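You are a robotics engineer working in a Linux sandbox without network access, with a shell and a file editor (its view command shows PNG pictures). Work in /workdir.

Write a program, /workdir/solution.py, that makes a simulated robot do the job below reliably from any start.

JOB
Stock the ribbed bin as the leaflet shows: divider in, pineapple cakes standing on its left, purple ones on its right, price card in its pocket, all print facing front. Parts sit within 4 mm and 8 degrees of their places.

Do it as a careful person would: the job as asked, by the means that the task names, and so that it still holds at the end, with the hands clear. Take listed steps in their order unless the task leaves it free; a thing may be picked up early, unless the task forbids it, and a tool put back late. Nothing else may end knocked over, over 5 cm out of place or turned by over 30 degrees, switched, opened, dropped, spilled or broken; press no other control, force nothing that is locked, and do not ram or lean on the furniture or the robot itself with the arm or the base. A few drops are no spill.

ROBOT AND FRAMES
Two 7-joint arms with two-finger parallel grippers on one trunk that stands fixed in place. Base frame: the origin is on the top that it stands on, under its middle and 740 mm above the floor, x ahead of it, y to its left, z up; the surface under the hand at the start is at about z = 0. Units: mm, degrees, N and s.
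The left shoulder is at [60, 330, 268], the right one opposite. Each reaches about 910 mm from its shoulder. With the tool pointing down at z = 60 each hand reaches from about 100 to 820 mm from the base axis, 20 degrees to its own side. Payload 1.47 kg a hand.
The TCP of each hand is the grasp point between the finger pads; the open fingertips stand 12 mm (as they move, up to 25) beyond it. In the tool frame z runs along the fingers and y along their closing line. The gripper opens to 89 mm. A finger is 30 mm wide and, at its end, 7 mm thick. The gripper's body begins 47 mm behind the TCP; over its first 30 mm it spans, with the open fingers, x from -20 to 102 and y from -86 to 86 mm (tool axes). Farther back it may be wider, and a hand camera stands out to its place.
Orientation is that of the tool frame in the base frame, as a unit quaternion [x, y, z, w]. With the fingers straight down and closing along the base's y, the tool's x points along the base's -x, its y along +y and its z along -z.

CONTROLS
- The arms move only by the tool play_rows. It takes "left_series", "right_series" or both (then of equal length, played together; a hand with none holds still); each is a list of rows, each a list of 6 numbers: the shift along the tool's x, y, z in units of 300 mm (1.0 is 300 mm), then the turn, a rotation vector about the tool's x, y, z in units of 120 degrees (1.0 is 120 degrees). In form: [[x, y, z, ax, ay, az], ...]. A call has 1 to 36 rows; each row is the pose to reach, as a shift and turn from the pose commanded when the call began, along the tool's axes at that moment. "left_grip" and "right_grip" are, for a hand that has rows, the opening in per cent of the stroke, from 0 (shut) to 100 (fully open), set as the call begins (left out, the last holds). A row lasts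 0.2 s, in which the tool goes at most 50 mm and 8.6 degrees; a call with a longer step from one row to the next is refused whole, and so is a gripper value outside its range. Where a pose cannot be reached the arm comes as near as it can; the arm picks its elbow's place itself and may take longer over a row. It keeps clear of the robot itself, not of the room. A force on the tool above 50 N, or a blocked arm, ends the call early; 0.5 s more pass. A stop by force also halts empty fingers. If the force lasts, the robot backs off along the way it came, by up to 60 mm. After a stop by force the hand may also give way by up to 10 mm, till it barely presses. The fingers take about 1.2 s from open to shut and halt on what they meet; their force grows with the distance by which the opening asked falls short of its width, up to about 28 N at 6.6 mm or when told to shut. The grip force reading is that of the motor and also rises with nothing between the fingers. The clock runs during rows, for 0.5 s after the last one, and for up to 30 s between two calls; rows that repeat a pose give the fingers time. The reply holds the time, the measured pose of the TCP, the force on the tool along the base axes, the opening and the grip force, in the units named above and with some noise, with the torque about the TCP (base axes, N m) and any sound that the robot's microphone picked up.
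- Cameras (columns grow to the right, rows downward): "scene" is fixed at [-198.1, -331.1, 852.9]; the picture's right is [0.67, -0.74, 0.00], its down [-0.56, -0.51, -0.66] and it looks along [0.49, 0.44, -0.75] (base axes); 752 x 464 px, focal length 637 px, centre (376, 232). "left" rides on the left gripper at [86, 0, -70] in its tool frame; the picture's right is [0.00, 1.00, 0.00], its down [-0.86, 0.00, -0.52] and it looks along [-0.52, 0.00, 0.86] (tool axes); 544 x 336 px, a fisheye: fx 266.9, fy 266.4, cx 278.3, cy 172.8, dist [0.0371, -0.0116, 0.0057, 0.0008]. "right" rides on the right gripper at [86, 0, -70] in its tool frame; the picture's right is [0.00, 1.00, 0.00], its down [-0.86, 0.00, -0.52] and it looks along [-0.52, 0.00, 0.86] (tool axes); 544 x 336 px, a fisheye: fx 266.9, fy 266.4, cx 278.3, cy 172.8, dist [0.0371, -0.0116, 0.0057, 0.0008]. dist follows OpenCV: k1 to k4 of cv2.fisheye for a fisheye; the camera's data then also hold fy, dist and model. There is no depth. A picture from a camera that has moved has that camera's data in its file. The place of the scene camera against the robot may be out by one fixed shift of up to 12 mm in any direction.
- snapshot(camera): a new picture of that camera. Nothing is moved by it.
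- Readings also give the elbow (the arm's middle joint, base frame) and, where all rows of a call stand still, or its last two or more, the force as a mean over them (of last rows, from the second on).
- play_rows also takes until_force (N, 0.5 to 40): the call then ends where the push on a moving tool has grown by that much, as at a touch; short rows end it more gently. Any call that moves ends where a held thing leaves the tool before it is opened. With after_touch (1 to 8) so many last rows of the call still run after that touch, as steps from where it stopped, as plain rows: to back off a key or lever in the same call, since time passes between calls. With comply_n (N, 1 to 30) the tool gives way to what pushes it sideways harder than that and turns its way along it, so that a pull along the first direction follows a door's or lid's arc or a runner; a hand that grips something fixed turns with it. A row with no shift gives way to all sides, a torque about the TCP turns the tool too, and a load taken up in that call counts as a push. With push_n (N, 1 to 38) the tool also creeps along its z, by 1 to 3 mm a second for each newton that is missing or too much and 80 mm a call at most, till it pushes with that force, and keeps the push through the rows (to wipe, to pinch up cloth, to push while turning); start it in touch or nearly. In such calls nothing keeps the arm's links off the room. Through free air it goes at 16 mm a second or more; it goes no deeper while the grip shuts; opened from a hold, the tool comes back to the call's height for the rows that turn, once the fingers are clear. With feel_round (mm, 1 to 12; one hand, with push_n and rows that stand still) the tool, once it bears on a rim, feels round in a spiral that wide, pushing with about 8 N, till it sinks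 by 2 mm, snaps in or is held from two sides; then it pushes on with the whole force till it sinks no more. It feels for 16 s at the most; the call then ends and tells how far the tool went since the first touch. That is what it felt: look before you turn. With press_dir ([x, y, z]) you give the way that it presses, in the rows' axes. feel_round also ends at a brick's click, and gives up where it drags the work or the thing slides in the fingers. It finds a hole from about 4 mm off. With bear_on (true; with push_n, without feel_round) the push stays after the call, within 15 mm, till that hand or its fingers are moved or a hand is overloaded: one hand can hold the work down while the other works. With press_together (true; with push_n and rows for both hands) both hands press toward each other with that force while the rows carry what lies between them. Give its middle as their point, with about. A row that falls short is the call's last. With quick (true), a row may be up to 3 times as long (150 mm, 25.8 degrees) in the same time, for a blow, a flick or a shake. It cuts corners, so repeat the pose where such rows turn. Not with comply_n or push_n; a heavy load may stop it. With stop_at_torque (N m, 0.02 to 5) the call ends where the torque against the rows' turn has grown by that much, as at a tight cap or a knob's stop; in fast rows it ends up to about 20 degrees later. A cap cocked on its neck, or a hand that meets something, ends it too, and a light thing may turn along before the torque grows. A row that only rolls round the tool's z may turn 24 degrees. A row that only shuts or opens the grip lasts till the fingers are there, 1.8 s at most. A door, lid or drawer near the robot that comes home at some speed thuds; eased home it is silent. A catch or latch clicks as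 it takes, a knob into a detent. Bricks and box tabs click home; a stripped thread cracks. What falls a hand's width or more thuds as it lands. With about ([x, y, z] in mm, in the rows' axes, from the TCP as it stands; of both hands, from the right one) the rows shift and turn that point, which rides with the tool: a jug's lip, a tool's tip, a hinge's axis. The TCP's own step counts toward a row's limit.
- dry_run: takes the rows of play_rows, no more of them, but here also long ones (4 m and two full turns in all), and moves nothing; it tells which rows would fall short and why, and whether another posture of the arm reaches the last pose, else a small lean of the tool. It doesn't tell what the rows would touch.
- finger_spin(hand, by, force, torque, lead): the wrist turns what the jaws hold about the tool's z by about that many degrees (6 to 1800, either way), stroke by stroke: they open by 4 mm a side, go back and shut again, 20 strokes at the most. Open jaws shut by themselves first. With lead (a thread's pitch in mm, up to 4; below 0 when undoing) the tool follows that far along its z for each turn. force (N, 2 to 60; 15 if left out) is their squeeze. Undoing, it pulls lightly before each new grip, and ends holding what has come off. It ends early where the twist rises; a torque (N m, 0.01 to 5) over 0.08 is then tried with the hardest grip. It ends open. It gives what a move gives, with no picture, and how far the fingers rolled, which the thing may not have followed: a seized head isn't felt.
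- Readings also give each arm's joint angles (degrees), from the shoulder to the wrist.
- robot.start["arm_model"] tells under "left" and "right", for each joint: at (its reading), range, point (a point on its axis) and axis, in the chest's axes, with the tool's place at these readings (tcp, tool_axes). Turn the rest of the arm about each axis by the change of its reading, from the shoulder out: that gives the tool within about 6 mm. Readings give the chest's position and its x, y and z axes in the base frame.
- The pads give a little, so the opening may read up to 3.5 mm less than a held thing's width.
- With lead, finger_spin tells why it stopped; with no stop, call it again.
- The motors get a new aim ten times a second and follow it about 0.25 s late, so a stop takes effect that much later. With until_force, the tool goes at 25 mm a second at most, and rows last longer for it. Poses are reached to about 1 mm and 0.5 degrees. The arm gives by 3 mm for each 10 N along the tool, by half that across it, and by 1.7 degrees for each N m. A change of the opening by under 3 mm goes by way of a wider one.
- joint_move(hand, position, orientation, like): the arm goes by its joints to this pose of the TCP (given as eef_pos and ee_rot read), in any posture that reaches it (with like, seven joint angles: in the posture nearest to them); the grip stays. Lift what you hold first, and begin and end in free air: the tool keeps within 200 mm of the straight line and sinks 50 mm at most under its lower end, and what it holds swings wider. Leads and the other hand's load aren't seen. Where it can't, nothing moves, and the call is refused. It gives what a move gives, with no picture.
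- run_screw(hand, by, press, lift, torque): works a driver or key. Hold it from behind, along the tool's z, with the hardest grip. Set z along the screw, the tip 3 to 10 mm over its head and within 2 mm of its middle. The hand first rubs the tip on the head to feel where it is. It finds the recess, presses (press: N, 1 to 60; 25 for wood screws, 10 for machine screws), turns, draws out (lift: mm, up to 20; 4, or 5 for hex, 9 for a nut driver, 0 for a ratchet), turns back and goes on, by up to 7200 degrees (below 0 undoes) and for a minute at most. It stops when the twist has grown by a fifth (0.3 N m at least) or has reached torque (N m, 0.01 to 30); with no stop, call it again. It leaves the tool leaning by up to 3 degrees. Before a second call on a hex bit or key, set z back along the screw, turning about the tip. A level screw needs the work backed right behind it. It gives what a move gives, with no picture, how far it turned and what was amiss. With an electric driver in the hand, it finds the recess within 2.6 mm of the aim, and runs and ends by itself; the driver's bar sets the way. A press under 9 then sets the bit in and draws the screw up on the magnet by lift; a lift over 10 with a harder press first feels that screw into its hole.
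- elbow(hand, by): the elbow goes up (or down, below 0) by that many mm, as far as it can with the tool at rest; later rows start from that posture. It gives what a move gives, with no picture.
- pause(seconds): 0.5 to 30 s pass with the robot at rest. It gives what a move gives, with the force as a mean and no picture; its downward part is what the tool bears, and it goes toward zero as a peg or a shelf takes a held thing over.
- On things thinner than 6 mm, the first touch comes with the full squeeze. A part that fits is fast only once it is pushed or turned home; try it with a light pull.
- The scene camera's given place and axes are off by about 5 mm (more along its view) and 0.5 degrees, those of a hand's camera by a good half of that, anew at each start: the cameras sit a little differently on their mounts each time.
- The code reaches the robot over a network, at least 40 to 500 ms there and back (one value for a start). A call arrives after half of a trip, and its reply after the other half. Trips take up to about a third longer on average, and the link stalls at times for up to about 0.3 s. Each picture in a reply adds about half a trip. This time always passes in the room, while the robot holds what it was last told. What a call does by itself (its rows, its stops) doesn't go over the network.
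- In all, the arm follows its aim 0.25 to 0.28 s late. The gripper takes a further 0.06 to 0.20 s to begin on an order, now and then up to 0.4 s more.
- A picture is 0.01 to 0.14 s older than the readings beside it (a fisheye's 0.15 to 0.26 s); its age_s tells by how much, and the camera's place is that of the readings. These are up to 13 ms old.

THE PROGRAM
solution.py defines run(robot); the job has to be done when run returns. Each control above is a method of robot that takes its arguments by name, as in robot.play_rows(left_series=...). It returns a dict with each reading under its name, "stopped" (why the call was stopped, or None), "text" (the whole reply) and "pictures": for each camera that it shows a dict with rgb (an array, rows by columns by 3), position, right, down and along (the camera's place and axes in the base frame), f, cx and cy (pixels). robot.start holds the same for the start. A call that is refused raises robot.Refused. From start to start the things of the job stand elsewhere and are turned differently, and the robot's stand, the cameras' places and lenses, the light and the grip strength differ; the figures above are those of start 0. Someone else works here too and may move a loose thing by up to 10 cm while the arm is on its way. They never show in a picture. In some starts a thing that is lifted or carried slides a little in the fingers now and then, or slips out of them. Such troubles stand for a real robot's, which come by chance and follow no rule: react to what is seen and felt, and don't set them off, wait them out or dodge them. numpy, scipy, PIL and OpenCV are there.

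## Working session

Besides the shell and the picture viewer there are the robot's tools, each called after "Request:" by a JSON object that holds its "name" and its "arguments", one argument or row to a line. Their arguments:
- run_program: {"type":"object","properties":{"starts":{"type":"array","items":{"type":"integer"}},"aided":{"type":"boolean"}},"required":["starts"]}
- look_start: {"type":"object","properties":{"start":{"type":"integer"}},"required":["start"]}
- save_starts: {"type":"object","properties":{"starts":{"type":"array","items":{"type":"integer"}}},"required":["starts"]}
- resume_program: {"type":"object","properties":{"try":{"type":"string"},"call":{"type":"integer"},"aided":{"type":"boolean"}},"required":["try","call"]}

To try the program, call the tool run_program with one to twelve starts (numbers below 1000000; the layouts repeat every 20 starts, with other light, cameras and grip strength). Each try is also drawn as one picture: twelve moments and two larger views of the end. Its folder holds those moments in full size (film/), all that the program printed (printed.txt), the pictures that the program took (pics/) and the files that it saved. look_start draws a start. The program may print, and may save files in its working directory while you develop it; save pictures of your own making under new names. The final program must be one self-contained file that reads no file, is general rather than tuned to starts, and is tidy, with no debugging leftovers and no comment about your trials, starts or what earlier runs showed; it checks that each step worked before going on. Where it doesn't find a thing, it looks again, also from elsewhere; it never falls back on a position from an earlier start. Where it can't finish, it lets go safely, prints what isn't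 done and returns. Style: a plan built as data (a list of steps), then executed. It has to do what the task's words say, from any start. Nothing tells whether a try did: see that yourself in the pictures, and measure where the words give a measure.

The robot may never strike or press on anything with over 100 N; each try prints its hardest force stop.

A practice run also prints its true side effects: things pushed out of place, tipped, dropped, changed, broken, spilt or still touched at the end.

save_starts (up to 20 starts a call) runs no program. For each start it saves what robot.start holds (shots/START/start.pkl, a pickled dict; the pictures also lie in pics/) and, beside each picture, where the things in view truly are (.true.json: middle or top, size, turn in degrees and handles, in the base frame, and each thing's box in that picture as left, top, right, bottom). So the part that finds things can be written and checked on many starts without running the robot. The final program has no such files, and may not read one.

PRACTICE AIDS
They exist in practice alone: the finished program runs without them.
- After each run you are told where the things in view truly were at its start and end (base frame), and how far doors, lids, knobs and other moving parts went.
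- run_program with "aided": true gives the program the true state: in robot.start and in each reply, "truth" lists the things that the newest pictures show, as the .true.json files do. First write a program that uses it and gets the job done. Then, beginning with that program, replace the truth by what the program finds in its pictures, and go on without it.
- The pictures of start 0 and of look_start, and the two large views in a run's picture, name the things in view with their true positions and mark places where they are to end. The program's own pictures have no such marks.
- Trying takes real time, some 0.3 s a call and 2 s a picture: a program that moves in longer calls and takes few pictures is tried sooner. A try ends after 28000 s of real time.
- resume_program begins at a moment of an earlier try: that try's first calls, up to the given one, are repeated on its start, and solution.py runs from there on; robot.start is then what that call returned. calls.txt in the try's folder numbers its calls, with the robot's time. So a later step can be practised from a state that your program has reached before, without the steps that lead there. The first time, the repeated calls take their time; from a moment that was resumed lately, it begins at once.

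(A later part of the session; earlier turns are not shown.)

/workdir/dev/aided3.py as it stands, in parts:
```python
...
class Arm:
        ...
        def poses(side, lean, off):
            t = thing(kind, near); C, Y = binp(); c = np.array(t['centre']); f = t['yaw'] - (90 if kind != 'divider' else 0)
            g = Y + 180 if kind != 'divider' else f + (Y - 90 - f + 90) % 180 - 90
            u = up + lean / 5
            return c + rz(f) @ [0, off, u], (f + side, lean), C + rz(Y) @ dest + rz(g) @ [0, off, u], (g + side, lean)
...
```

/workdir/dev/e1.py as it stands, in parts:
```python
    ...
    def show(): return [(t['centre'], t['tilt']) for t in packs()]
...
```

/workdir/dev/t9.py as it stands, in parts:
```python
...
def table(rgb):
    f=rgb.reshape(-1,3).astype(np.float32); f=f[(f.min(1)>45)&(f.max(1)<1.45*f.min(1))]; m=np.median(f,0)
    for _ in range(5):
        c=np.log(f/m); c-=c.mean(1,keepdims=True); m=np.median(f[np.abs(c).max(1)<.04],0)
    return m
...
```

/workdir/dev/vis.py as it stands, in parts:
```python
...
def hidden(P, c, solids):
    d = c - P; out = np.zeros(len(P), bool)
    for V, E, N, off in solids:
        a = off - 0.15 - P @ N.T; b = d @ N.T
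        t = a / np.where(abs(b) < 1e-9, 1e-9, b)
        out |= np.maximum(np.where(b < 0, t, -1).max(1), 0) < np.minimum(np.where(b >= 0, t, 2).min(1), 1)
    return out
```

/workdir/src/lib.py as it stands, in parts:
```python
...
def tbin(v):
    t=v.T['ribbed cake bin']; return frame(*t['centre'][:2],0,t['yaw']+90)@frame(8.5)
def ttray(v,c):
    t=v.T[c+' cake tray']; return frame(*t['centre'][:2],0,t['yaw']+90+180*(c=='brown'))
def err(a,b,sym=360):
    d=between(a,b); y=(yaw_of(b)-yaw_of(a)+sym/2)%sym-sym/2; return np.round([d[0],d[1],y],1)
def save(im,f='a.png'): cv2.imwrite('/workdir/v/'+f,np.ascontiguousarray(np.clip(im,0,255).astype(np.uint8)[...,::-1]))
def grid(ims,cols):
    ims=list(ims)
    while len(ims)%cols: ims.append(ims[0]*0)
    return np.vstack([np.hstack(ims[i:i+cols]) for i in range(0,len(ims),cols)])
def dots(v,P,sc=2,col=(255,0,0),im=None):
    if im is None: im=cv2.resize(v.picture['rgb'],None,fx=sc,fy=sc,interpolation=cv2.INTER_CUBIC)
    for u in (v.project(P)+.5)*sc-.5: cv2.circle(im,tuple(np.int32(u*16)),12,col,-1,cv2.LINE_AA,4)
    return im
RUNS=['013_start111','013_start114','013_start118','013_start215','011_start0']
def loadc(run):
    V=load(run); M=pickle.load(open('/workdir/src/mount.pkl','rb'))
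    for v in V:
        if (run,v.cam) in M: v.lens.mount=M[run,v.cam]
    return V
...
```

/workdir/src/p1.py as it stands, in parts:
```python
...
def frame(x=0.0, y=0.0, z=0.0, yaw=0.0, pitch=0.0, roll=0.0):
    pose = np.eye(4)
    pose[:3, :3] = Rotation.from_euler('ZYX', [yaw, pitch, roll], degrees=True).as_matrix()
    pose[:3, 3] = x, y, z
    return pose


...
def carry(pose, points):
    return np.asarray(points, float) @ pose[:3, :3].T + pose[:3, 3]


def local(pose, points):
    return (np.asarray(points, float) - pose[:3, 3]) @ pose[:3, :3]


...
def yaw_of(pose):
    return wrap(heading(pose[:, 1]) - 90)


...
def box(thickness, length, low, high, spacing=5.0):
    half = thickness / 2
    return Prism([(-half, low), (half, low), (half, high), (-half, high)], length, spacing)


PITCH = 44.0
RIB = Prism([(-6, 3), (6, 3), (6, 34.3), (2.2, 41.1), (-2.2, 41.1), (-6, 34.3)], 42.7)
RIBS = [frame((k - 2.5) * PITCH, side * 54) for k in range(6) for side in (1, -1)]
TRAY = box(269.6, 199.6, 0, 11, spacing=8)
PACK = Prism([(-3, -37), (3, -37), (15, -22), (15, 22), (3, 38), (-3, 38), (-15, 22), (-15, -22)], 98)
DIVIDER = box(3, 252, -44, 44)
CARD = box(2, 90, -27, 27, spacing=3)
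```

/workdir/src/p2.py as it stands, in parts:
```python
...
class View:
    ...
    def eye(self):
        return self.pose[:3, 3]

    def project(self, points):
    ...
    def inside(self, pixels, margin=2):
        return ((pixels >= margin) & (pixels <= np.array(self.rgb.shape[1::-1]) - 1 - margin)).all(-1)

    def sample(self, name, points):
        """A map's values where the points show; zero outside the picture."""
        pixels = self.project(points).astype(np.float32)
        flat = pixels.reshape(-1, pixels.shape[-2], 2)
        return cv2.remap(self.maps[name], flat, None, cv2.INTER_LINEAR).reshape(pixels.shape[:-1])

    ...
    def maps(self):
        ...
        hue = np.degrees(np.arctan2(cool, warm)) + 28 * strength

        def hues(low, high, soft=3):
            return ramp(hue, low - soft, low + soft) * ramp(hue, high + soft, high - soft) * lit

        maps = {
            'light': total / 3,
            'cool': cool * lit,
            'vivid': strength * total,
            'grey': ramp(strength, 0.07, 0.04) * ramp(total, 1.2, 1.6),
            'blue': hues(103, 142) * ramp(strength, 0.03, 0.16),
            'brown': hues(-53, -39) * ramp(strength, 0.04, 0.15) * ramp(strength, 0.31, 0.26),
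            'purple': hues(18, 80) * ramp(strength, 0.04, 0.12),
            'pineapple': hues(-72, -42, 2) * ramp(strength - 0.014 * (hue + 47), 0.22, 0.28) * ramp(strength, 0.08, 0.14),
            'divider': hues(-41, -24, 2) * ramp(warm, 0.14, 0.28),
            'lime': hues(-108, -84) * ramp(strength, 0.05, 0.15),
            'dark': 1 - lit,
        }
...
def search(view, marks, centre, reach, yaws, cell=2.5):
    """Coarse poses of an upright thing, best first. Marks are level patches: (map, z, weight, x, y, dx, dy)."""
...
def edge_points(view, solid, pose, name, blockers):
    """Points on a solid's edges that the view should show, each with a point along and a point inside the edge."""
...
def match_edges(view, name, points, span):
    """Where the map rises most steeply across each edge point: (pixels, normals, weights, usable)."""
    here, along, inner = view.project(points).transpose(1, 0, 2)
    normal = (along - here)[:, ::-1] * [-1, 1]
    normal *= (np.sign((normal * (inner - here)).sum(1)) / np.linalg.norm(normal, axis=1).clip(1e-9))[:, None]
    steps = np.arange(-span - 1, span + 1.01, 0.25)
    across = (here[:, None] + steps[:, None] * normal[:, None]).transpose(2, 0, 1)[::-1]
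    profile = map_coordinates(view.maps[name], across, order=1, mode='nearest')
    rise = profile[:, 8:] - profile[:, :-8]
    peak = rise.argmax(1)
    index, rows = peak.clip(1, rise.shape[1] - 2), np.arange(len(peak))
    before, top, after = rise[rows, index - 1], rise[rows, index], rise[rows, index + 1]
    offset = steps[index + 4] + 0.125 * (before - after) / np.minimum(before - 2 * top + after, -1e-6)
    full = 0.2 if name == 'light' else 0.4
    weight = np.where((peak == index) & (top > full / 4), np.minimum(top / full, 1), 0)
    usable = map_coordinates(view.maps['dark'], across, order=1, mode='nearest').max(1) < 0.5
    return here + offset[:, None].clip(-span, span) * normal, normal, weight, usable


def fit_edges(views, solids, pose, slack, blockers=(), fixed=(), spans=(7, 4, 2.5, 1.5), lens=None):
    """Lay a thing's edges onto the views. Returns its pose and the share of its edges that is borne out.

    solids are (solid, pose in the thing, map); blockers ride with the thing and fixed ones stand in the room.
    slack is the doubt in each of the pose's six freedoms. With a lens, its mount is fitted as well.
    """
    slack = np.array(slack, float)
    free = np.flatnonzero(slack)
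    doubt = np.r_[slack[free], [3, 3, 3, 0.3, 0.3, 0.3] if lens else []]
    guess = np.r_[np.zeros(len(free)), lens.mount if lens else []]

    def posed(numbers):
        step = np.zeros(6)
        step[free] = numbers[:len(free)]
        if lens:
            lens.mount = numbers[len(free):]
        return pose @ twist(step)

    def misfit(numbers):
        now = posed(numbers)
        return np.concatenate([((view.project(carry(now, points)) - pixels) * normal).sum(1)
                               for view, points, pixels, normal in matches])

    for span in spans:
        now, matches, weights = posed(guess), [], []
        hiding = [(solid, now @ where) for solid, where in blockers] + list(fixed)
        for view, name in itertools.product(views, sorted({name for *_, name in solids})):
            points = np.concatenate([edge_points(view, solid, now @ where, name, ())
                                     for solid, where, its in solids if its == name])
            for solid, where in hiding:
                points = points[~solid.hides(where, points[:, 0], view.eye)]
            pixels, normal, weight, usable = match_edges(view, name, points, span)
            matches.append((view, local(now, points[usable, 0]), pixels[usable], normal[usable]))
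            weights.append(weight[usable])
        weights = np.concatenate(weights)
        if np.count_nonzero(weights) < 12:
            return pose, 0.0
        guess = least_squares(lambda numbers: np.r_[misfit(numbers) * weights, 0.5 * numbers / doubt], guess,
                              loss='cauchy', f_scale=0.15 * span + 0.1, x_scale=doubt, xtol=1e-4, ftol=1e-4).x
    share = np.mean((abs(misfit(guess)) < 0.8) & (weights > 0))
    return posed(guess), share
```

View /workdir/v/a.png

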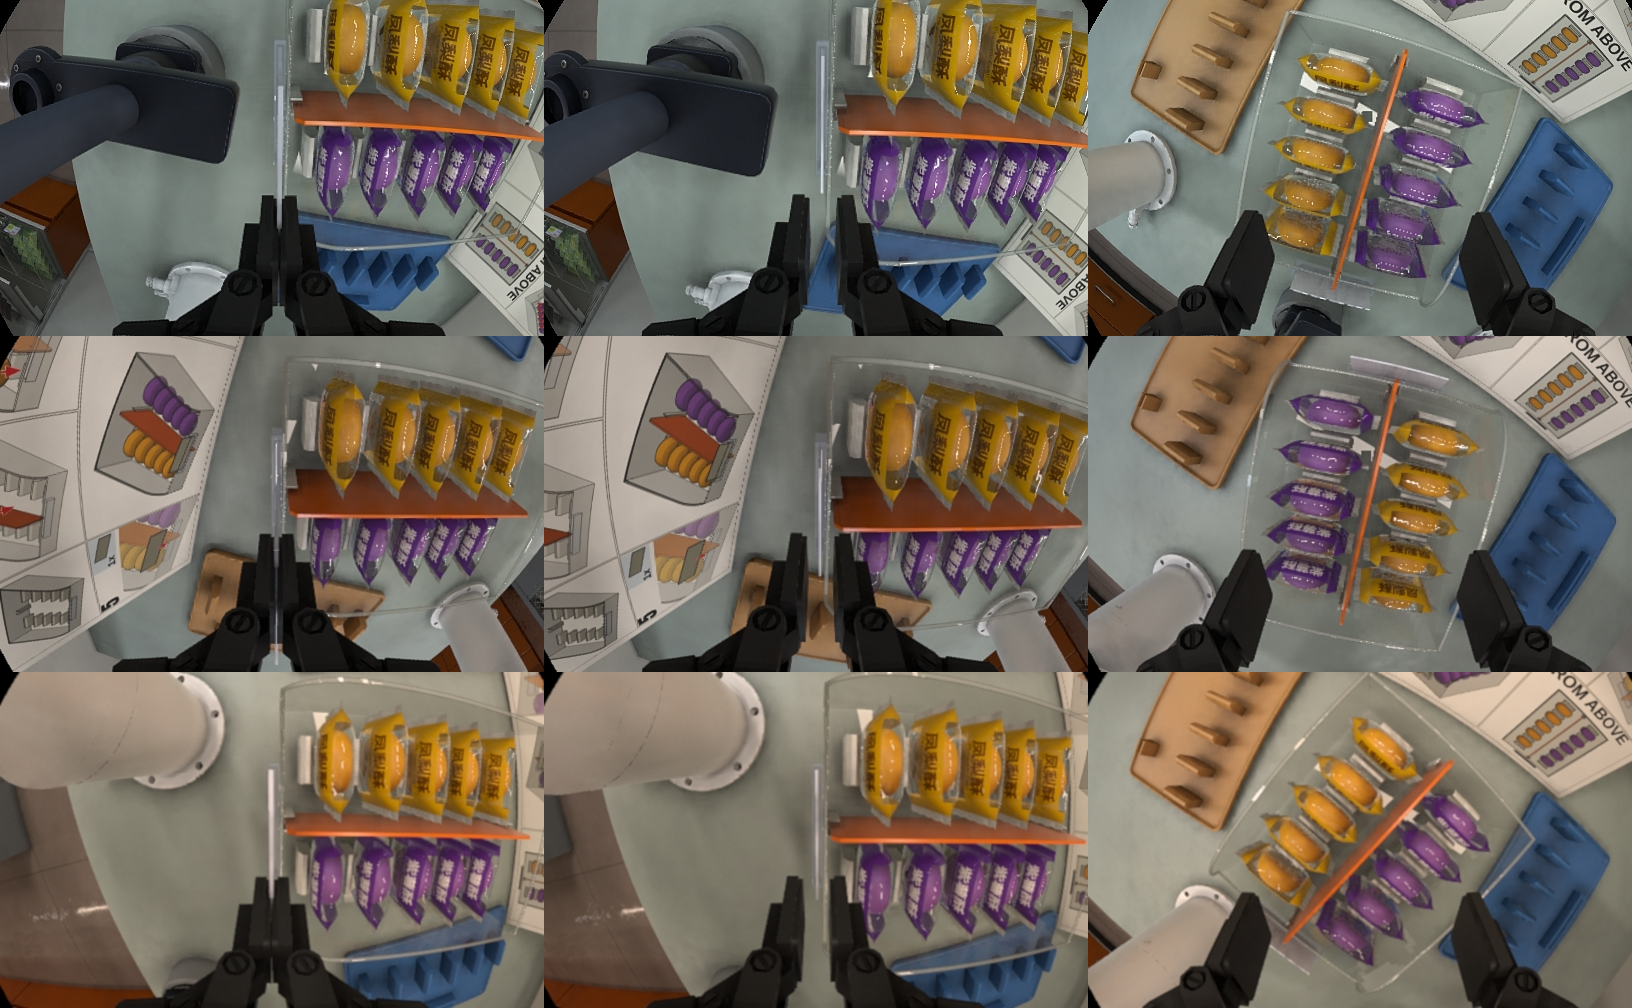

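```bash
cd /workdir/src; python - <<'E'
s=open('p2.py').read()
s=s.replace("""            'vivid': strength * total,
""","""            'pineapple cake': red - 0.7 * blue,
            'purple cake': 1.5 * red - 1.6 * green + 0.5 * blue,
""")
s=s.replace("""        now, matches, weights = posed(guess), [], []
""","""        now, matches, weights, axes = posed(guess), [], [], []
""")
s=s.replace("""            weights.append(weight[usable])
        weights = np.concatenate(weights)
""","""            weights.append(weight[usable])
            axes.append(abs((points[usable, 1] - points[usable, 0]) @ now[:3, :3]).argmax(1))
        weights, axes = np.concatenate(weights), np.concatenate(axes)
""")
s=s.replace("""    share = np.mean((abs(misfit(guess)) < 0.8) & (weights > 0))
    return posed(guess), share
""","""    borne, main = (abs(misfit(guess)) < 0.8) & (weights > 0), axes == np.bincount(axes).argmax()
    return posed(guess), min(borne[group].sum() / max(group.sum(), 10) for group in (main, ~main))
""")
s=s.replace("""Returns its pose and the share of its edges that is borne out.
""","""Returns its pose and the share of edges borne out, both lengthwise and across.
""")
open('p2.py','w').write(s)
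E
cat > p3.py <<'E'


ON_TABLE = (5, 5, 0, 0, 0, 3)
RIB_MARKS = ([('ridge', 38, -0.3, 0, side * COLUMN, 330, 44) for side in (1, -1)]
             + [('ridge', 38, 1.0, rib[0, 3], rib[1, 3], 8, 42) for rib in RIBS])


@dataclass(eq=False)
class Part:
    """A divider, pack or card, and its pose in the bin or tray that holds it."""
    name: str
    holder: 'Holder'
    seat: np.ndarray

    @property
    def kind(self):
        return KINDS[self.name]

    @property
    def pose(self):
        return self.holder.pose @ self.seat


class Holder:
    """A bin or tray that stands on the table."""

    def __init__(self, name, parts):
        self.name, self.all_parts, self.pose = name, parts, None

    @property
    def parts(self):
        return [part for part in self.all_parts if part.holder is self]

    @property
    def blockers(self):
        return [(part.kind.solid, part.seat) for part in self.parts]

    def fit(self, view, pose, fixed=()):
        """The pose near the given one at which the view shows it, or None."""
        pose, share = fit_edges([view], self.edges, pose, ON_TABLE, self.blockers, fixed)
        return pose if share > 0.3 else None

    def seek(self, view, centre, reach, yaws, fixed=()):
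        """The pose at which the view shows it, anywhere within reach of the centre, or None."""
        for _, pose in search(view, self.marks, centre, reach, yaws)[:2]:
            pose = self.fit(view, pose, fixed)
            if pose is not None:
                return pose
        return None

    def follow(self, view, fixed=()):
        """Bring its pose up to date, also if it has been moved. False if the view doesn't show it."""
        pose = self.fit(view, self.pose, fixed)
        if pose is None:
            pose = self.seek(view, self.pose[:2, 3], 130, yaw_of(self.pose) + np.arange(-60, 61, 3), fixed)
        if pose is not None:
            self.pose = pose
        return pose is not None


class Tray(Holder):
    """A tray, with x along its rack and y towards the side that the rack is on."""

    slots = [frame(k * PITCH, 35, 45) for k in range(-2, 3)]
    stands = {'divider': frame(0, -66, 52, -90), 'card': frame(0, -65, 37, -90)}

    def __init__(self, colour, parts):
        super().__init__(colour + ' tray', parts)
        self.edges = [(TRAY, frame(), colour)]
        self.marks = [(self.name, 10, -1, 0, 0, 300, 230), (self.name, 10, 1, 0, 0, 270, 200)]

    def sign(self, view, pose):
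        """How clearly the view shows packs on the side where this pose has the rack."""
        return sum(colour_at(view, name, pose @ slot) for name in CAKES for slot in self.slots) / len(self.slots)


class Bin(Holder):
    """The ribbed bin."""

    def __init__(self, parts):
        super().__init__('bin', parts)

    @property
    def edges(self):
        return ([(RIB, rib, 'light') for rib in RIBS]
                + [(DIVIDER, part.seat, 'divider') for part in self.parts if part.name == 'divider'])

    @property
    def blockers(self):
        return super().blockers + [(RIB, rib) for rib in RIBS]

    @property
    def marks(self):
        marks = list(RIB_MARKS)
        for part in self.parts:
            x, y = part.seat[:2, 3]
            if part.name == 'divider':
                marks += [('divider', z, weight, x, y, length, 5)
                          for z in (60, 88) for weight, length in ((-2, 330), (2, 252))]
            elif part.name in CAKES:
                marks.append((part.name, 60, 0.4, x, y, 22, 50))
        return marks

    @staticmethod
    def sign(view, pose):
        """How clearly the view shows the bluish card pocket at the end where this pose has it."""
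        def tint(x, across):
            points = carry(pose, [(x, y, 54) for y in across])
            return np.median(view.sample('cool', points)) if view.inside(view.project(points)).all() else np.nan

        along, beside = np.arange(-40, 41, 5), np.r_[-75:-55:3, 57:76:3]
        strip = np.mean([tint(x, along) for x in (-142, -139, -136)])
        return np.nan_to_num((strip - np.max([tint(-160, along), tint(-139, beside)])) / 0.02)

    def calibrate(self, views, poses):
        """Fit a camera's mount and the bin's pose to views of the empty bin, given the pose that each shows."""
        lens, corners = views[0].lens, np.concatenate([carry(rib, RIB.corners) for rib in RIBS])
        start = frame(*poses[0][:2, 3], 0, yaw_of(poses[0]))
        shown = [view.project(carry(pose, corners)) for view, pose in zip(views, poses)]

        def misfit(numbers):
            lens.mount = numbers[3:]
            points = carry(start @ frame(*numbers[:2], 0, numbers[2]), corners)
            return np.concatenate([(view.project(points) - pixels).ravel() for view, pixels in zip(views, shown)]
                                  + [numbers[3:] / [1, 1, 1, 0.1, 0.1, 0.1]])

        numbers = least_squares(misfit, np.zeros(9)).x
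        lens.mount = numbers[3:]
        self.pose, share = fit_edges(views, self.edges, start @ frame(*numbers[:2], 0, numbers[2]), ON_TABLE,
                                     self.blockers, spans=(2.5, 1.5, 1.5), lens=lens)
        return share


def colour_at(view, name, pose):
    """How much of a part's colour the view shows where it would be at this pose."""
    points = {
        'divider': [(0, y, z) for y in range(-110, 111, 10) for z in (30, 36, 41)],
        'card': [(-1, y, z) for y in range(-40, -9, 3) for z in range(-20, 1, 4)],
    }.get(name, [(x, y, 20) for x in range(-6, 7, 2) for y in range(-18, 19, 3)])
    return view.sample('lime' if name == 'card' else name, carry(pose, points)).mean()


def lettering(view, pose):
    """How much the face of a pack at this pose looks lettered (above zero) or plain (below); zero if hidden."""
    y, z = np.meshgrid(np.arange(-22.0, 23), np.arange(15.0, 25))
    points = carry(pose, np.dstack([-14.5 * (1 - (abs(y) / 45) ** 2.6) * np.sqrt(1 - (z / 37) ** 2), y, z]))
    if local(pose, view.eye)[0] > 6 or not view.inside(view.project(points)).all():
        return 0.0
    light = view.sample('light', points)
    return abs(light[:, 2:] - light[:, :-2]).mean() / np.median(light) - 0.06


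def facing(views, pose):
    """Above zero if the pack at this pose has its print on the front, below zero if on the back."""
    return sum(lettering(view, pose) - lettering(view, pose @ HALF_TURN) for view in views)


def cake_offset(view, name, pose):
    """How far along its length a pack stands off this pose, by the two ends of its cake; None if they don't show."""
    _, aside, above = local(pose, view.eye)
    offsets = np.arange(-14, 14.1, 0.25)
    shifts = np.array([[(x, y, 0) for x in range(-8, 9)] for y in offsets])

    def level(point):
        return view.sample(name + ' cake', carry(pose, point + shifts))

    steps = []
    for end in (1, -1):
        angle = np.arctan2(above, aside) + end * np.arccos(CAKE_RADIUS / np.hypot(aside, above))
        outward = np.array([0, np.cos(angle), np.sin(angle)])
        fall = np.mean([level(outward * (CAKE_RADIUS - d)) - level(outward * (CAKE_RADIUS + d))
                        for d in (0.5, 1, 1.5, 2)], 0)
        steps.append(np.median(fall, 1).clip(0) / max(np.median(level(0)), 0.2) + 0.01)
    score = np.sqrt(steps[0] * steps[1])
    return offsets[score.argmax()] if score.max() > 0.05 else None
E
python - <<'E'
s=open('/workdir/src/p1.py').read()
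s=s.replace("""PITCH = 44.0
""","""HALF_TURN = frame(yaw=180)
PITCH = 44.0
COLUMN = 54.0
CAKE_RADIUS = 27.3
""").replace("side * 54)","side * COLUMN)")
s+='''

@dataclass(frozen=True)
class Kind:
    """How parts of one kind are shaped and handled."""
    solid: Prism
    middle: float       # height of its middle over its lower edge
    grip: float         # height of the TCP over its middle
    widths: tuple       # gaps that the shut fingers may read when they hold it
    opening: float      # gap of the fingers round it
    offsets: tuple      # where along its length it may be held
    leans: tuple        # how far the tool may lean along its length
    sag: float          # how far it may have slid down in the fingers and still count as home when it touches


CAKES = {'pineapple': COLUMN, 'purple': -COLUMN}
KINDS = {
    'divider': Kind(DIVIDER, 44, 26, (1, 6), 22, (0,), (0,), 25),
    'card': Kind(CARD, 27, 28, (0.8, 5), 18, (22, -22), (0, 15, 30), 13),
    **dict.fromkeys(CAKES, Kind(PACK, 37, 30, (24, 34), 33.5, (0,), (0, 15, 30), 22)),
}
'''
open('/workdir/src/p1.py','w').write(s)
E
cat > t7.py <<'E'
exec(open('lib.py').read())
import sys
def world(v):
    parts=[]; B=Bin(parts); B.pose=tbin(v); H=[B]
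    for c in('blue','brown'):
        if c+' cake tray' in v.T: t=Tray(c,parts); t.pose=ttray(v,c); H.append(t)
    held=[]; tcp=np.array(v.last[v.cam+'_eef_pos'])
    for t in v.truth:
        n=[k for k in KINDS if k in t['name']]
        if not n: continue
        P=frame(*t['centre'],t['yaw']+(90 if n[0]!='divider' else 90 if t['size'][0]>100 else 0))
        if n[0]=='card': P=frame(*t['centre'],t['yaw']+(90 if t['size'][0]>50 else 0))
        if t['centre'][2]>100: held.append((KINDS[n[0]].solid,P)); continue
        h=min(H,key=lambda h:abs(local(h.pose,t['centre'])[1])); parts.append(Part(n[0],h,np.linalg.inv(h.pose)@P))
    return H,parts,held
if __name__=='__main__':
  rng=np.random.default_rng(0)
  for run in RUNS[:4]:
    V=loadc(run); res={}
    for v in V:
        w=v.tag.split()
        if w[0] not in('hover','held','placed','final','tray') or 'ribbed cake bin' not in v.T: continue
        H,parts,held=world(v); h=H[0] if w[0] in('held','placed','final') else min(H[1:],key=lambda h:np.linalg.norm(h.pose[:2,3]-v.eye[:2])); T=h.pose
        p,s=fit_edges([v],h.edges,T@frame(1.5,-1.5,0,.5),ON_TABLE,h.blockers,held)
        wrong=max(fit_edges([v],h.edges,T@frame(*d),ON_TABLE,h.blockers,held)[1] for d in((25,0,0,0),(0,20,0,0),(44,10,0,0)))
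        t0=time.time(); q=h.seek(v,T[:2,3]+rng.uniform(-70,70,2),130,yaw_of(T)+np.arange(-60,61,3)+1,held); dt=time.time()-t0
        res.setdefault(h.name+' '+w[0]+' '+(w[-1] if h.name=='bin' else ''),[]).append([*err(T,p),s,wrong,99 if q is None else abs(err(T,q)).max(),dt])
        if w[-1] in CAKES and w[0] in('hover','placed'):
            tcp=np.array(v.last[v.cam+'_eef_pos']); pt=min([p for p in parts if p.name in CAKES],key=lambda p:np.linalg.norm(p.pose[:3,3]-tcp)); o=cake_offset(v,pt.name,pt.pose)
            res.setdefault('z pack',[]).append([facing([v],pt.pose)*10,colour_at(v,pt.name,pt.pose),colour_at(v,[k for k in CAKES if k!=pt.name][0],pt.pose),99 if o is None else o])
    print(run)
    for k,r in sorted(res.items()): r=np.array(r); print('  %-22s'%k,len(r),np.round(r.min(0),1),np.round(r.max(0),1))
E
python t7.py
```

```text
013_start111
  bin final final        1 [ 0.1 -0.3 -0.5  0.4  0.1  0.5  0.4] [ 0.1 -0.3 -0.5  0.4  0.1  0.5  0.4]
  bin held card          1 [ 1.3 -1.7 -0.4  0.7  0.1  1.7  0.4] [ 1.3 -1.7 -0.4  0.7  0.1  1.7  0.4]
  bin held divider       1 [-1.1 -0.4 -0.3  0.8  0.1 45.1  0.1] [-1.1 -0.4 -0.3  0.8  0.1 45.1  0.1]
  bin held pineapple     5 [-0.4 -0.8 -0.5  0.4  0.1  0.3  0.2] [ 0.4  0.6 -0.3  0.5  0.3  0.8  0.4]
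  bin held purple        5 [-1.1 -0.8 -0.7  0.4  0.1  0.3  0.3] [ 1.   1.  -0.3  0.6  0.3  1.1  0.4]
  bin placed card        1 [ 0.6 -1.2 -0.5  0.7  0.2  1.2  0.4] [ 0.6 -1.2 -0.5  0.7  0.2  1.2  0.4]
  bin placed divider     1 [-0.4 -0.6 -0.3  0.9  0.1 44.4  0.2] [-0.4 -0.6 -0.3  0.9  0.1 44.4  0.2]
  bin placed pineapple   5 [-0.5  0.1 -0.6  0.4  0.1  0.4  0.3] [-0.1  0.3 -0.3  0.5  0.3  0.6  0.3]
  bin placed purple      5 [-0.5 -0.6 -1.   0.3  0.1  0.5  0.4] [ 0.9  0.5 -0.4  0.6  0.2 99.   0.4]
  blue tray hover        6 [-0.3 -1.5 -0.3  0.5  0.   0.6  0.1] [ 0.9 -0.6 -0.2  0.8  0.1 11.3  0.1]
  blue tray tray         2 [-0.2 -0.9 -0.3  0.7  0.   0.9  0.1] [ 1.4 -0.2 -0.3  0.8  0.1  1.4  0.1]
  brown tray hover       6 [-1.6 -0.2 -0.1  0.5  0.   0.1  0.1] [0.5 2.6 0.6 0.8 0.2 2.7 0.1]
  brown tray tray        2 [-0.8  0.2 -0.1  0.8  0.   0.7  0.1] [0.7 0.4 0.1 0.9 0.2 0.8 0.1]
  z pack                 20 [-0.2  0.9  0.  -3.2] [1.3 1.  0.  0.8]
013_start114
  bin final final        1 [ 0.2 -0.2  0.   0.5  0.1  0.2  0.4] [ 0.2 -0.2  0.   0.5  0.1  0.2  0.4]
  bin held card          1 [ 0.   0.  -0.   0.5  0.5  0.1  0.4] [ 0.   0.  -0.   0.5  0.5  0.1  0.4]
  bin held divider       1 [-1.  -1.4  0.3  0.7  0.1 45.   0.1] [-1.  -1.4  0.3  0.7  0.1 45.   0.1]
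  bin held pineapple     6 [-0.3 -1.5 -0.5  0.   0.   0.3  0.2] [ 2.1  0.9  0.5  0.5  0.3 99.   0.3]
  bin held purple        4 [-0.1 -1.3 -0.4  0.4  0.1  0.3  0.3] [3.  0.3 0.  0.6 0.2 3.  0.4]
  bin placed card        1 [ 0.1  0.1 -0.2  0.6  0.4  0.2  0.4] [ 0.1  0.1 -0.2  0.6  0.4  0.2  0.4]
  bin placed divider     1 [0.4 0.  0.3 0.8 0.1 0.4 0.2] [0.4 0.  0.3 0.8 0.1 0.4 0.2]
  bin placed pineapple   5 [-0.4 -1.2 -0.4  0.3  0.2  0.4  0.3] [1.9 0.4 0.3 0.4 0.3 1.9 0.3]
  bin placed purple      4 [-0.3 -1.  -0.4  0.4  0.1  0.3  0.4] [ 2.7  0.2 -0.1  0.6  0.1  2.7  0.4]
  blue tray hover        7 [-2.4 -1.3 -0.1  0.6  0.   0.7  0.1] [3.1 0.7 0.1 0.8 0.1 3.1 0.1]
  blue tray tray         2 [ 2.1 -1.6 -0.2  0.7  0.   2.1  0.1] [ 2.4 -0.9 -0.1  0.8  0.   2.4  0.1]
  brown tray hover       5 [-1.1  0.   0.1  0.5  0.1  0.1  0.1] [0.3 0.5 0.3 0.8 0.3 1.1 0.1]
  brown tray tray        2 [-0.4  0.1  0.1  0.8  0.   0.2  0.1] [0.2 0.2 0.3 0.9 0.2 0.5 0.1]
  z pack                 19 [-0.5  0.9  0.  -1.8] [1. 1. 0. 1.]
013_start118
  bin final final        1 [-0.1 -0.1 -0.5  0.5  0.5  0.5  0.4] [-0.1 -0.1 -0.5  0.5  0.5  0.5  0.4]
  bin held card          1 [-0.  -0.9 -0.4  0.4  0.3  0.9  0.4] [-0.  -0.9 -0.4  0.4  0.3  0.9  0.4]
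  bin held divider       1 [0.3 0.6 0.1 0.7 0.1 0.6 0.1] [0.3 0.6 0.1 0.7 0.1 0.6 0.1]
  bin held pineapple     5 [ 0.8  0.4 -0.3  0.3  0.2  1.2  0.3] [ 1.6  1.5  0.3  0.6  0.4 99.   0.4]
  bin held purple        5 [-0.3 -1.  -1.2  0.4  0.1  0.2  0.3] [0.2 0.7 0.  0.6 0.3 1.2 0.4]
  bin placed card        1 [-0.4 -1.5 -0.7  0.4  0.3  1.5  0.4] [-0.4 -1.5 -0.7  0.4  0.3  1.5  0.4]
  bin placed divider     1 [0.9 1.2 0.  0.9 0.8 1.2 0.2] [0.9 1.2 0.  0.9 0.8 1.2 0.2]
  bin placed pineapple   5 [-0.1  0.4 -0.3  0.2  0.2  0.7  0.3] [ 1.2  2.4  0.1  0.4  0.4 99.   0.5]
  bin placed purple      5 [-0.2 -0.9 -0.6  0.4  0.1  0.2  0.4] [0.3 0.1 0.  0.6 0.3 0.9 0.4]
  blue tray hover        6 [-0.7 -0.9 -0.2  0.4  0.   0.5  0.1] [ 0.4 -0.5 -0.   0.8  0.1  0.9  0.2]
  blue tray tray         2 [-0.8 -0.7 -0.1  0.8  0.   0.4  0.1] [ 0.4 -0.4  0.   0.8  0.   0.8  0.1]
  brown tray hover       6 [-1.1  0.9  0.   0.5  0.   1.   0.1] [0.  1.9 0.3 1.  0.3 1.9 0.1]
  brown tray tray        2 [-0.6  1.   0.3  0.8  0.   1.   0.1] [0.  1.6 0.3 0.8 0.2 1.6 0.1]
  z pack                 20 [-0.1  0.8  0.  -1.2] [0.9 1.  0.  0.8]
013_start215
  bin final final        1 [-0.3 -0.8 -0.1  0.6  0.1  0.8  0.4] [-0.3 -0.8 -0.1  0.6  0.1  0.8  0.4]
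  bin held card          1 [-0.1 -0.7 -0.1  0.5  0.2  0.7  0.4] [-0.1 -0.7 -0.1  0.5  0.2  0.7  0.4]
  bin held divider       1 [-0.2  0.2 -0.   0.8  0.7  0.3  0.1] [-0.2  0.2 -0.   0.8  0.7  0.3  0.1]
  bin held pineapple     5 [-0.9 -0.3 -0.3  0.4  0.1  0.3  0.2] [ 0.3  0.7 -0.1  0.6  0.4  0.9  0.3]
  bin held purple        5 [-0.2 -0.7 -0.7  0.5  0.1  0.2  0.3] [ 0.2 -0.2 -0.2  0.6  0.5  0.7  0.4]
  bin placed card        1 [-0.  -0.5 -0.   0.5  0.2  0.5  0.4] [-0.  -0.5 -0.   0.5  0.2  0.5  0.4]
  bin placed divider     1 [-0.2 -0.6 -0.2  0.8  0.1  0.6  0.2] [-0.2 -0.6 -0.2  0.8  0.1  0.6  0.2]
  bin placed pineapple   5 [-0.8 -0.1 -0.3  0.4  0.1  0.2  0.3] [ 0.1  1.  -0.   0.7  0.5  1.   0.3]
  bin placed purple      5 [-0.5 -1.  -0.4  0.4  0.1  0.3  0.4] [ 0.5 -0.3 -0.2  0.7  0.4  1.   0.4]
  blue tray hover        6 [-0.6 -0.4 -0.2  0.7  0.   0.1  0.1] [1.  0.4 0.1 0.9 0.3 1.  0.1]
  blue tray tray         2 [ 0.3 -0.2 -0.1  0.8  0.   0.3  0.1] [ 0.4 -0.1 -0.1  0.8  0.1  0.4  0.1]
  brown tray hover       6 [-0.6 -0.5 -0.2  0.5  0.   0.2  0.1] [0.8 1.2 0.1 0.8 0.2 1.2 0.1]
  brown tray tray        2 [-1.2  0.2 -0.   0.8  0.   0.3  0.1] [0.3 0.4 0.1 0.9 0.2 1.2 0.1]
  z pack                 20 [-0.2  0.9  0.  -1. ] [1.5 1.  0.  1. ]
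```

```bash
cd /workdir/src; cat > t8.py <<'E'
src=open('t7.py').read().split("if __name__")[0]; exec(src)
def show(v,h,pose,held,sc=1.5,span=1.5):
    im=cv2.resize(v.picture['rgb'],None,fx=sc,fy=sc,interpolation=cv2.INTER_CUBIC)
    hiding=[(s,pose@w) for s,w in h.blockers]+held
    for solid,where,name in h.edges:
        P=edge_points(v,solid,pose@where,name,hiding)
        if not len(P): continue
        px,n,w,u=match_edges(v,name,P,span); d=((v.project(P[:,0])-px)*n).sum(1); ok=(abs(d)<.8)&(w>0)
        if (u&ok).any(): dots(v,P[u&ok,0],sc,(0,255,0),im)
        if (u&~ok).any(): dots(v,P[u&~ok,0],sc,(255,0,0),im)
    return im
if __name__=='__main__':
  L=[]
  for run in RUNS[:4]:
    for v in loadc(run):
        if v.tag.split()[0] in('held','placed'):
            H,parts,held=world(v); h=H[0]; p,s=fit_edges([v],h.edges,h.pose,ON_TABLE,h.blockers,held); L.append((s,run,v.k,v,h,p,held))
  L.sort(key=lambda e:e[0]); print([(round(e[0],2),e[1],e[2]) for e in L[:8]])
  save(grid([show(*e[3:]) for e in (L[0],L[1],L[2],L[5])],2))
E
python t8.py | sed 's/np.float64//g'
```

```text
[(0.0, '013_start114', 129), ((0.22), '013_start118', 80), ((0.22), '013_start118', 61), ((0.25), '013_start111', 200), ((0.27), '013_start118', 96), ((0.3), '013_start118', 56), ((0.31), '013_start118', 75), ((0.32), '013_start114', 99)]
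```

View /workdir/v/a.png

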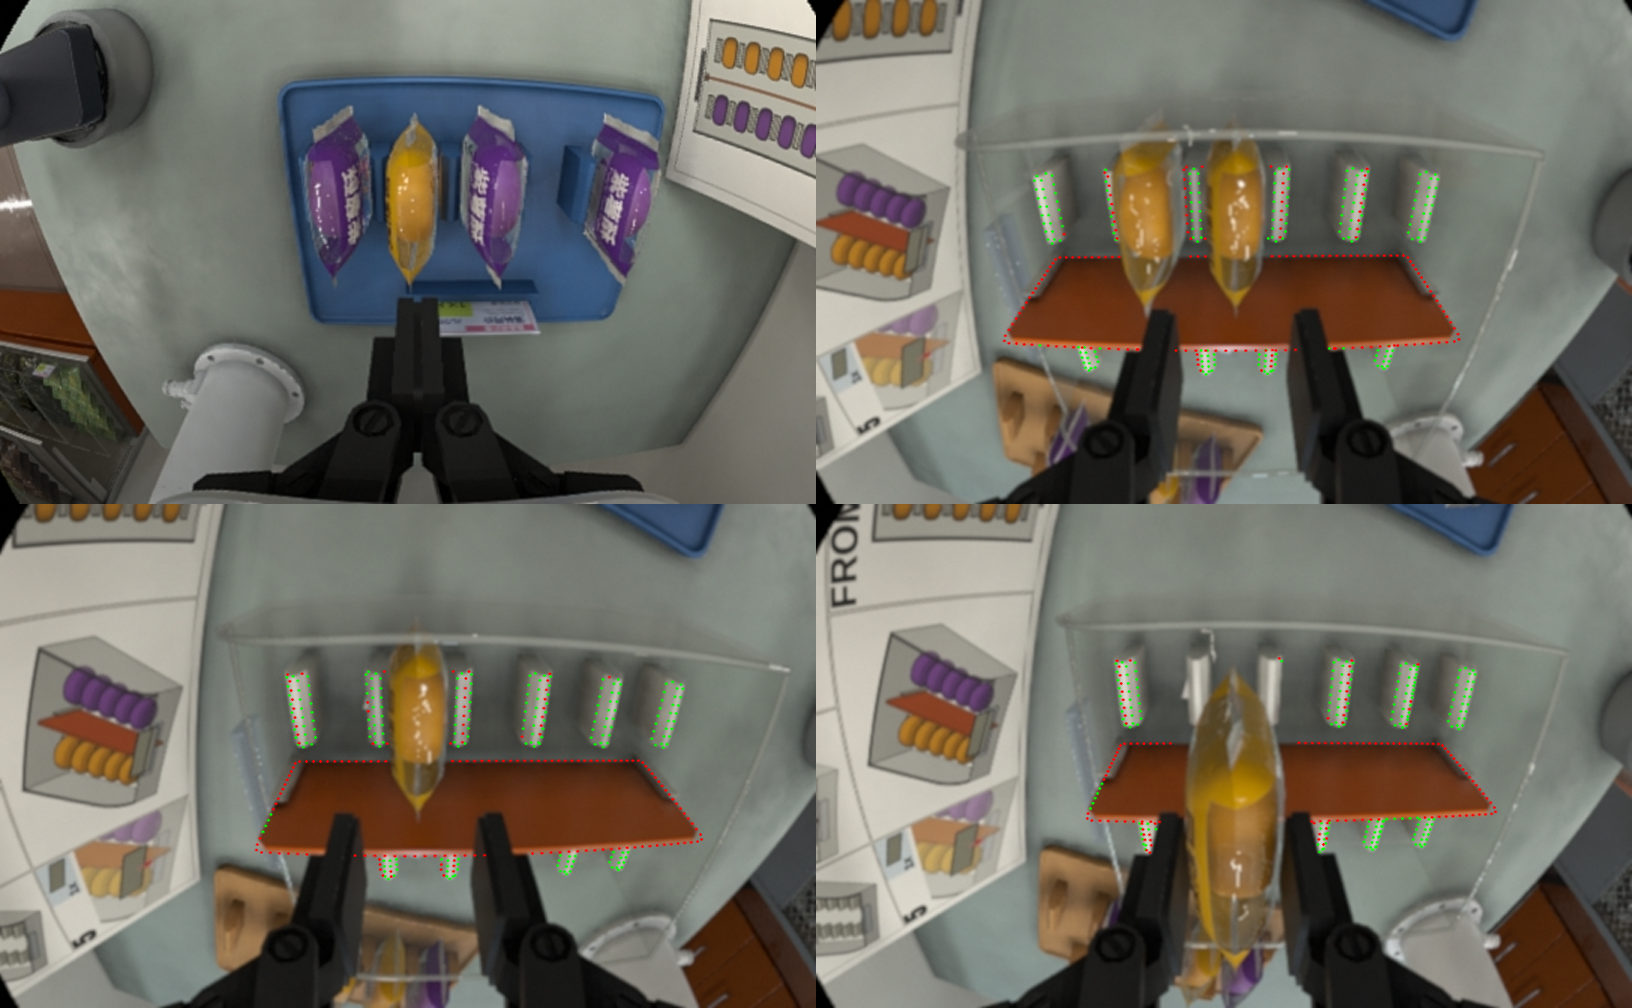

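```bash
cd /workdir/src; python - <<'E'
s=open('p2.py').read()
s=s.replace("""            'pineapple cake':""","""            'divider edge': red - green,
            'blue edge': (blue - red) * 1.5,
            'brown edge': red - blue,
            'pineapple cake':""")
s=s.replace("full = 0.2 if name == 'light' else 0.4","full = 0.2")
open('p2.py','w').write(s)
s=open('p3.py').read()
s=s.replace("(TRAY, frame(), colour)","(TRAY, frame(), colour + ' edge')").replace("(DIVIDER, part.seat, 'divider')","(DIVIDER, part.seat, 'divider edge')")
s=s.replace("return super().blockers + [(RIB, rib) for rib in RIBS]","return super().blockers + [(RIB, rib) for rib in RIBS] + [(GUIDE, frame(x)) for x in (-127, 119)]")
open('p3.py','w').write(s)
s=open('p1.py').read()
s=s.replace("TRAY = box","GUIDE = box(11, 12, 0, 58)\nTRAY = box")
open('p1.py','w').write(s)
E
cat > t9.py <<'E'
exec(open('t8.py').read().split("if __name__=='__main__':\n  L=[]")[0])
rows=[]; drows=[]
for run in RUNS:
    V=loadc(run)
    for v in V:
        if v.tag=='tray' or v.tag.startswith('lifted'):
            if 'blue cake tray' not in v.T: continue
            c=min(('blue','brown'),key=lambda c:np.linalg.norm(ttray(v,c)[:2,3]-v.eye[:2])); P=ttray(v,c)
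            for ax,half,oth in((0,135,100),(1,100,135)):
                for sg in(1,-1):
                    t=np.arange(-oth+20,oth-20,6.); pts=np.zeros((len(t),3,3)); pts[:,:,ax]=sg*half; pts[:,:,1-ax]=t[:,None]; pts[:,:,2]=11
                    pts[:,1,1-ax]+=.1; pts[:,2,ax]-=sg*.1; W=carry(P,pts); W=W[v.inside(v.project(W[:,0]),6)]
                    if len(W)<8: continue
                    px,n,w,u=match_edges(v,c+' edge',W,3); ok=(w>.8)&u
                    if ok.sum()<8: continue
                    d=((px-v.project(W[:,0]))*n).sum(1)/(((v.project(W[:,2])-v.project(W[:,0]))*n).sum(1)*10)
                    e=local(P,v.eye); rows.append((c=='blue',ax,(half-sg*e[ax])/(e[2]-11),np.median(d[ok])))
        if v.tag.split()[0]=='placed' and v.tag!='placed divider':
            H,parts,held=world(v); h=H[0]; D=[p for p in parts if p.name=='divider']
            if not D: continue
            P=edge_points(v,DIVIDER,D[0].pose,'divider edge',[(s,h.pose@w) for s,w in h.blockers]); px,n,w,u=match_edges(v,'divider edge',P,3)
            d=((px-v.project(P[:,0]))*n).sum(1); L=local(D[0].pose,P[:,0]); ok=u&(w>.5)
            drows.append([np.median(d[ok&m]) if (ok&m).sum()>2 else np.nan for m in(L[:,2]>43.9,L[:,2]<-43.9,abs(L[:,1])>125.9)])
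R=np.array(rows)
for b in(0,1):
  for ax in(0,1):
    r=R[(R[:,0]==b)&(R[:,1]==ax)]
    print(b,ax,[ (lo,round(np.median(r[(r[:,2]>lo)&(r[:,2]<lo+.25),3]),1),round(np.std(r[(r[:,2]>lo)&(r[:,2]<lo+.25),3]),1)) for lo in np.arange(-.25,1.5,.25) if ((r[:,2]>lo)&(r[:,2]<lo+.25)).sum()>2])
print('divider top,bottom,ends px inward',np.round(np.nanpercentile(drows,[10,50,90],axis=0),2).T)
E
python t9.py | sed 's/np.float64//g'; python t8.py | sed 's/np.float64//g'
```

```text
0 0 [((0.0), (-0.1), (0.5)), ((0.25), (-0.1), (0.4)), ((0.5), (0.1), (0.9)), ((0.75), (-0.5), (0.7))]
0 1 [((-0.25), (-0.3), (0.5)), ((0.0), (0.1), (0.6)), ((0.25), (-0.3), (0.9)), ((0.5), (-0.7), (0.7)), ((0.75), (0.2), (0.5))]
1 0 [((0.0), (0.2), (1.2)), ((0.25), (0.0), (1.0)), ((0.5), (-0.4), (1.2)), ((0.75), (-0.1), (1.1))]
1 1 [((-0.25), (0.2), (0.5)), ((0.0), (0.0), (0.6)), ((0.5), (-0.5), (0.8)), ((0.75), (-0.4), (0.8))]
divider top,bottom,ends px inward [[-1.16 -0.27  0.39]
 [ 0.33  0.84  1.88]
 [-0.09  0.57  1.27]]
[(0.0, '013_start114', 129), ((0.45), '013_start215', 238), ((0.46), '013_start118', 243), ((0.52), '013_start215', 232), ((0.55), '013_start111', 211), ((0.56), '013_start118', 225), ((0.58), '013_start215', 216), ((0.58), '013_start118', 237)]
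```

```bash
cd /workdir/src; sed -i 's/TRAY = box(269.6, 199.6, 0, 11, spacing=8)/TRAY = box(270, 200, 0, 11.4, spacing=8)/' p1.py; sed -i "s/share > 0.3 else/share > 0.38 else/" p3.py; sed -i "s/res.setdefault(h.name+' '+w\[0\]+' '+(w\[-1\] if h.name=='bin' else ''),\[\])/res.setdefault(h.name+' '+(w[-1][:4] if h.name=='bin' else ''),[])/; s/np.round(r.min(0),1),np.round(r.max(0),1)/np.round(r.min(0),2)[:4],np.round(r.max(0),2)[:6]/" t7.py; python t7.py
```

```text
013_start111
  bin card               2 [ 0.5  -1.7  -0.5   0.65] [ 1.2  -1.2  -0.4   0.66  0.16  1.7 ]
  bin divi               2 [-1.1  -0.6  -0.3   0.85] [-0.4  -0.4  -0.3   0.9   0.15 45.1 ]
  bin fina               1 [ 0.1  -0.5  -0.4   0.65] [ 0.1  -0.5  -0.4   0.65  0.14  0.5 ]
  bin pine               10 [-0.5  -1.3  -0.5   0.62] [ 0.4   0.8  -0.3   0.79  0.34  1.3 ]
  bin purp               10 [-1.   -1.   -0.5   0.55] [ 1.    0.6  -0.3   0.87  0.44  1.  ]
  blue tray              8 [-0.1 -1.6 -0.4  0.5] [ 0.8  -0.5  -0.1   0.85  0.43 99.  ]
  brown tray             8 [-0.6 -1.1 -0.1  0.6] [0.6  1.   0.1  0.9  0.29 1.1 ]
  z pack                 20 [-0.24  0.9   0.   -3.25] [1.32 1.   0.   0.75]
013_start114
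  bin card               2 [-0.2   0.5   0.    0.64] [0.   0.8  0.1  0.65 0.23 0.8 ]
  bin divi               2 [-1.   -1.4   0.3   0.71] [ 0.4   0.1   0.3   0.88  0.11 45.  ]
  bin fina               1 [ 0.2  -0.3  -0.    0.66] [ 0.2  -0.3  -0.    0.66  0.11  0.3 ]
  bin pine               11 [-0.4 -1.5 -0.3  0. ] [ 2.2   0.6   0.5   0.84  0.65 99.  ]
  bin purp               8 [-0.4  -1.6  -0.3   0.63] [3.   0.9  0.2  0.77 0.19 3.  ]
  blue tray              9 [-2.2 -2.1 -0.3  0.6] [2.3  1.2  0.1  0.83 0.24 2.3 ]
  brown tray             7 [-0.5 -0.9  0.1  0.6] [0.8  0.8  0.3  0.87 0.33 0.9 ]
  z pack                 19 [-0.49  0.88  0.   -1.75] [0.98 1.   0.   1.  ]
013_start118
  bin card               2 [-0.   -1.5  -0.4   0.46] [ 0.1  -1.5  -0.4   0.58  0.22  1.5 ]
  bin divi               2 [0.3  0.6  0.   0.69] [0.9  1.1  0.1  0.91 0.8  1.1 ]
  bin fina               1 [-0.1   0.1  -0.4   0.62] [-0.1   0.1  -0.4   0.62  0.17  0.4 ]
  bin pine               10 [-0.1  -0.5  -0.4   0.66] [1.6  1.1  0.1  0.85 0.55 1.6 ]
  bin purp               10 [-0.3  -1.2  -0.6   0.56] [0.3  0.9  0.1  0.78 0.31 1.2 ]
  blue tray              8 [-1.3  -1.3  -0.2   0.58] [-0.   -0.1   0.    0.83  0.4   1.3 ]
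  brown tray             8 [-0.5 -0.1  0.   0.6] [0.4  1.7  0.3  0.96 0.19 1.7 ]
  z pack                 20 [-0.11  0.78  0.   -1.25] [0.88 1.   0.   0.75]
013_start215
  bin card               2 [-0.1  -1.1  -0.1   0.45] [ 0.   -0.8  -0.1   0.52  0.23  1.1 ]
  bin divi               2 [-0.2  -0.5  -0.1   0.76] [-0.2   0.2  -0.    0.85  0.74  0.5 ]
  bin fina               1 [-0.3  -1.1  -0.1   0.68] [-0.3  -1.1  -0.1   0.68  0.13  1.1 ]
  bin pine               10 [-0.8  -0.7  -0.2   0.66] [0.2  0.2  0.1  0.82 0.55 0.8 ]
  bin purp               10 [-0.7  -0.6  -0.3   0.58] [ 0.4   0.1  -0.    0.84  0.29  0.7 ]
  blue tray              8 [-0.8  -0.8  -0.2   0.66] [0.5  0.4  0.1  0.89 0.26 0.8 ]
  brown tray             8 [-0.6 -1.1 -0.1  0.6] [0.4  0.5  0.1  0.87 0.19 1.1 ]
  z pack                 20 [-0.2   0.94  0.   -1.  ] [1.5 1.  0.  1. ]
```

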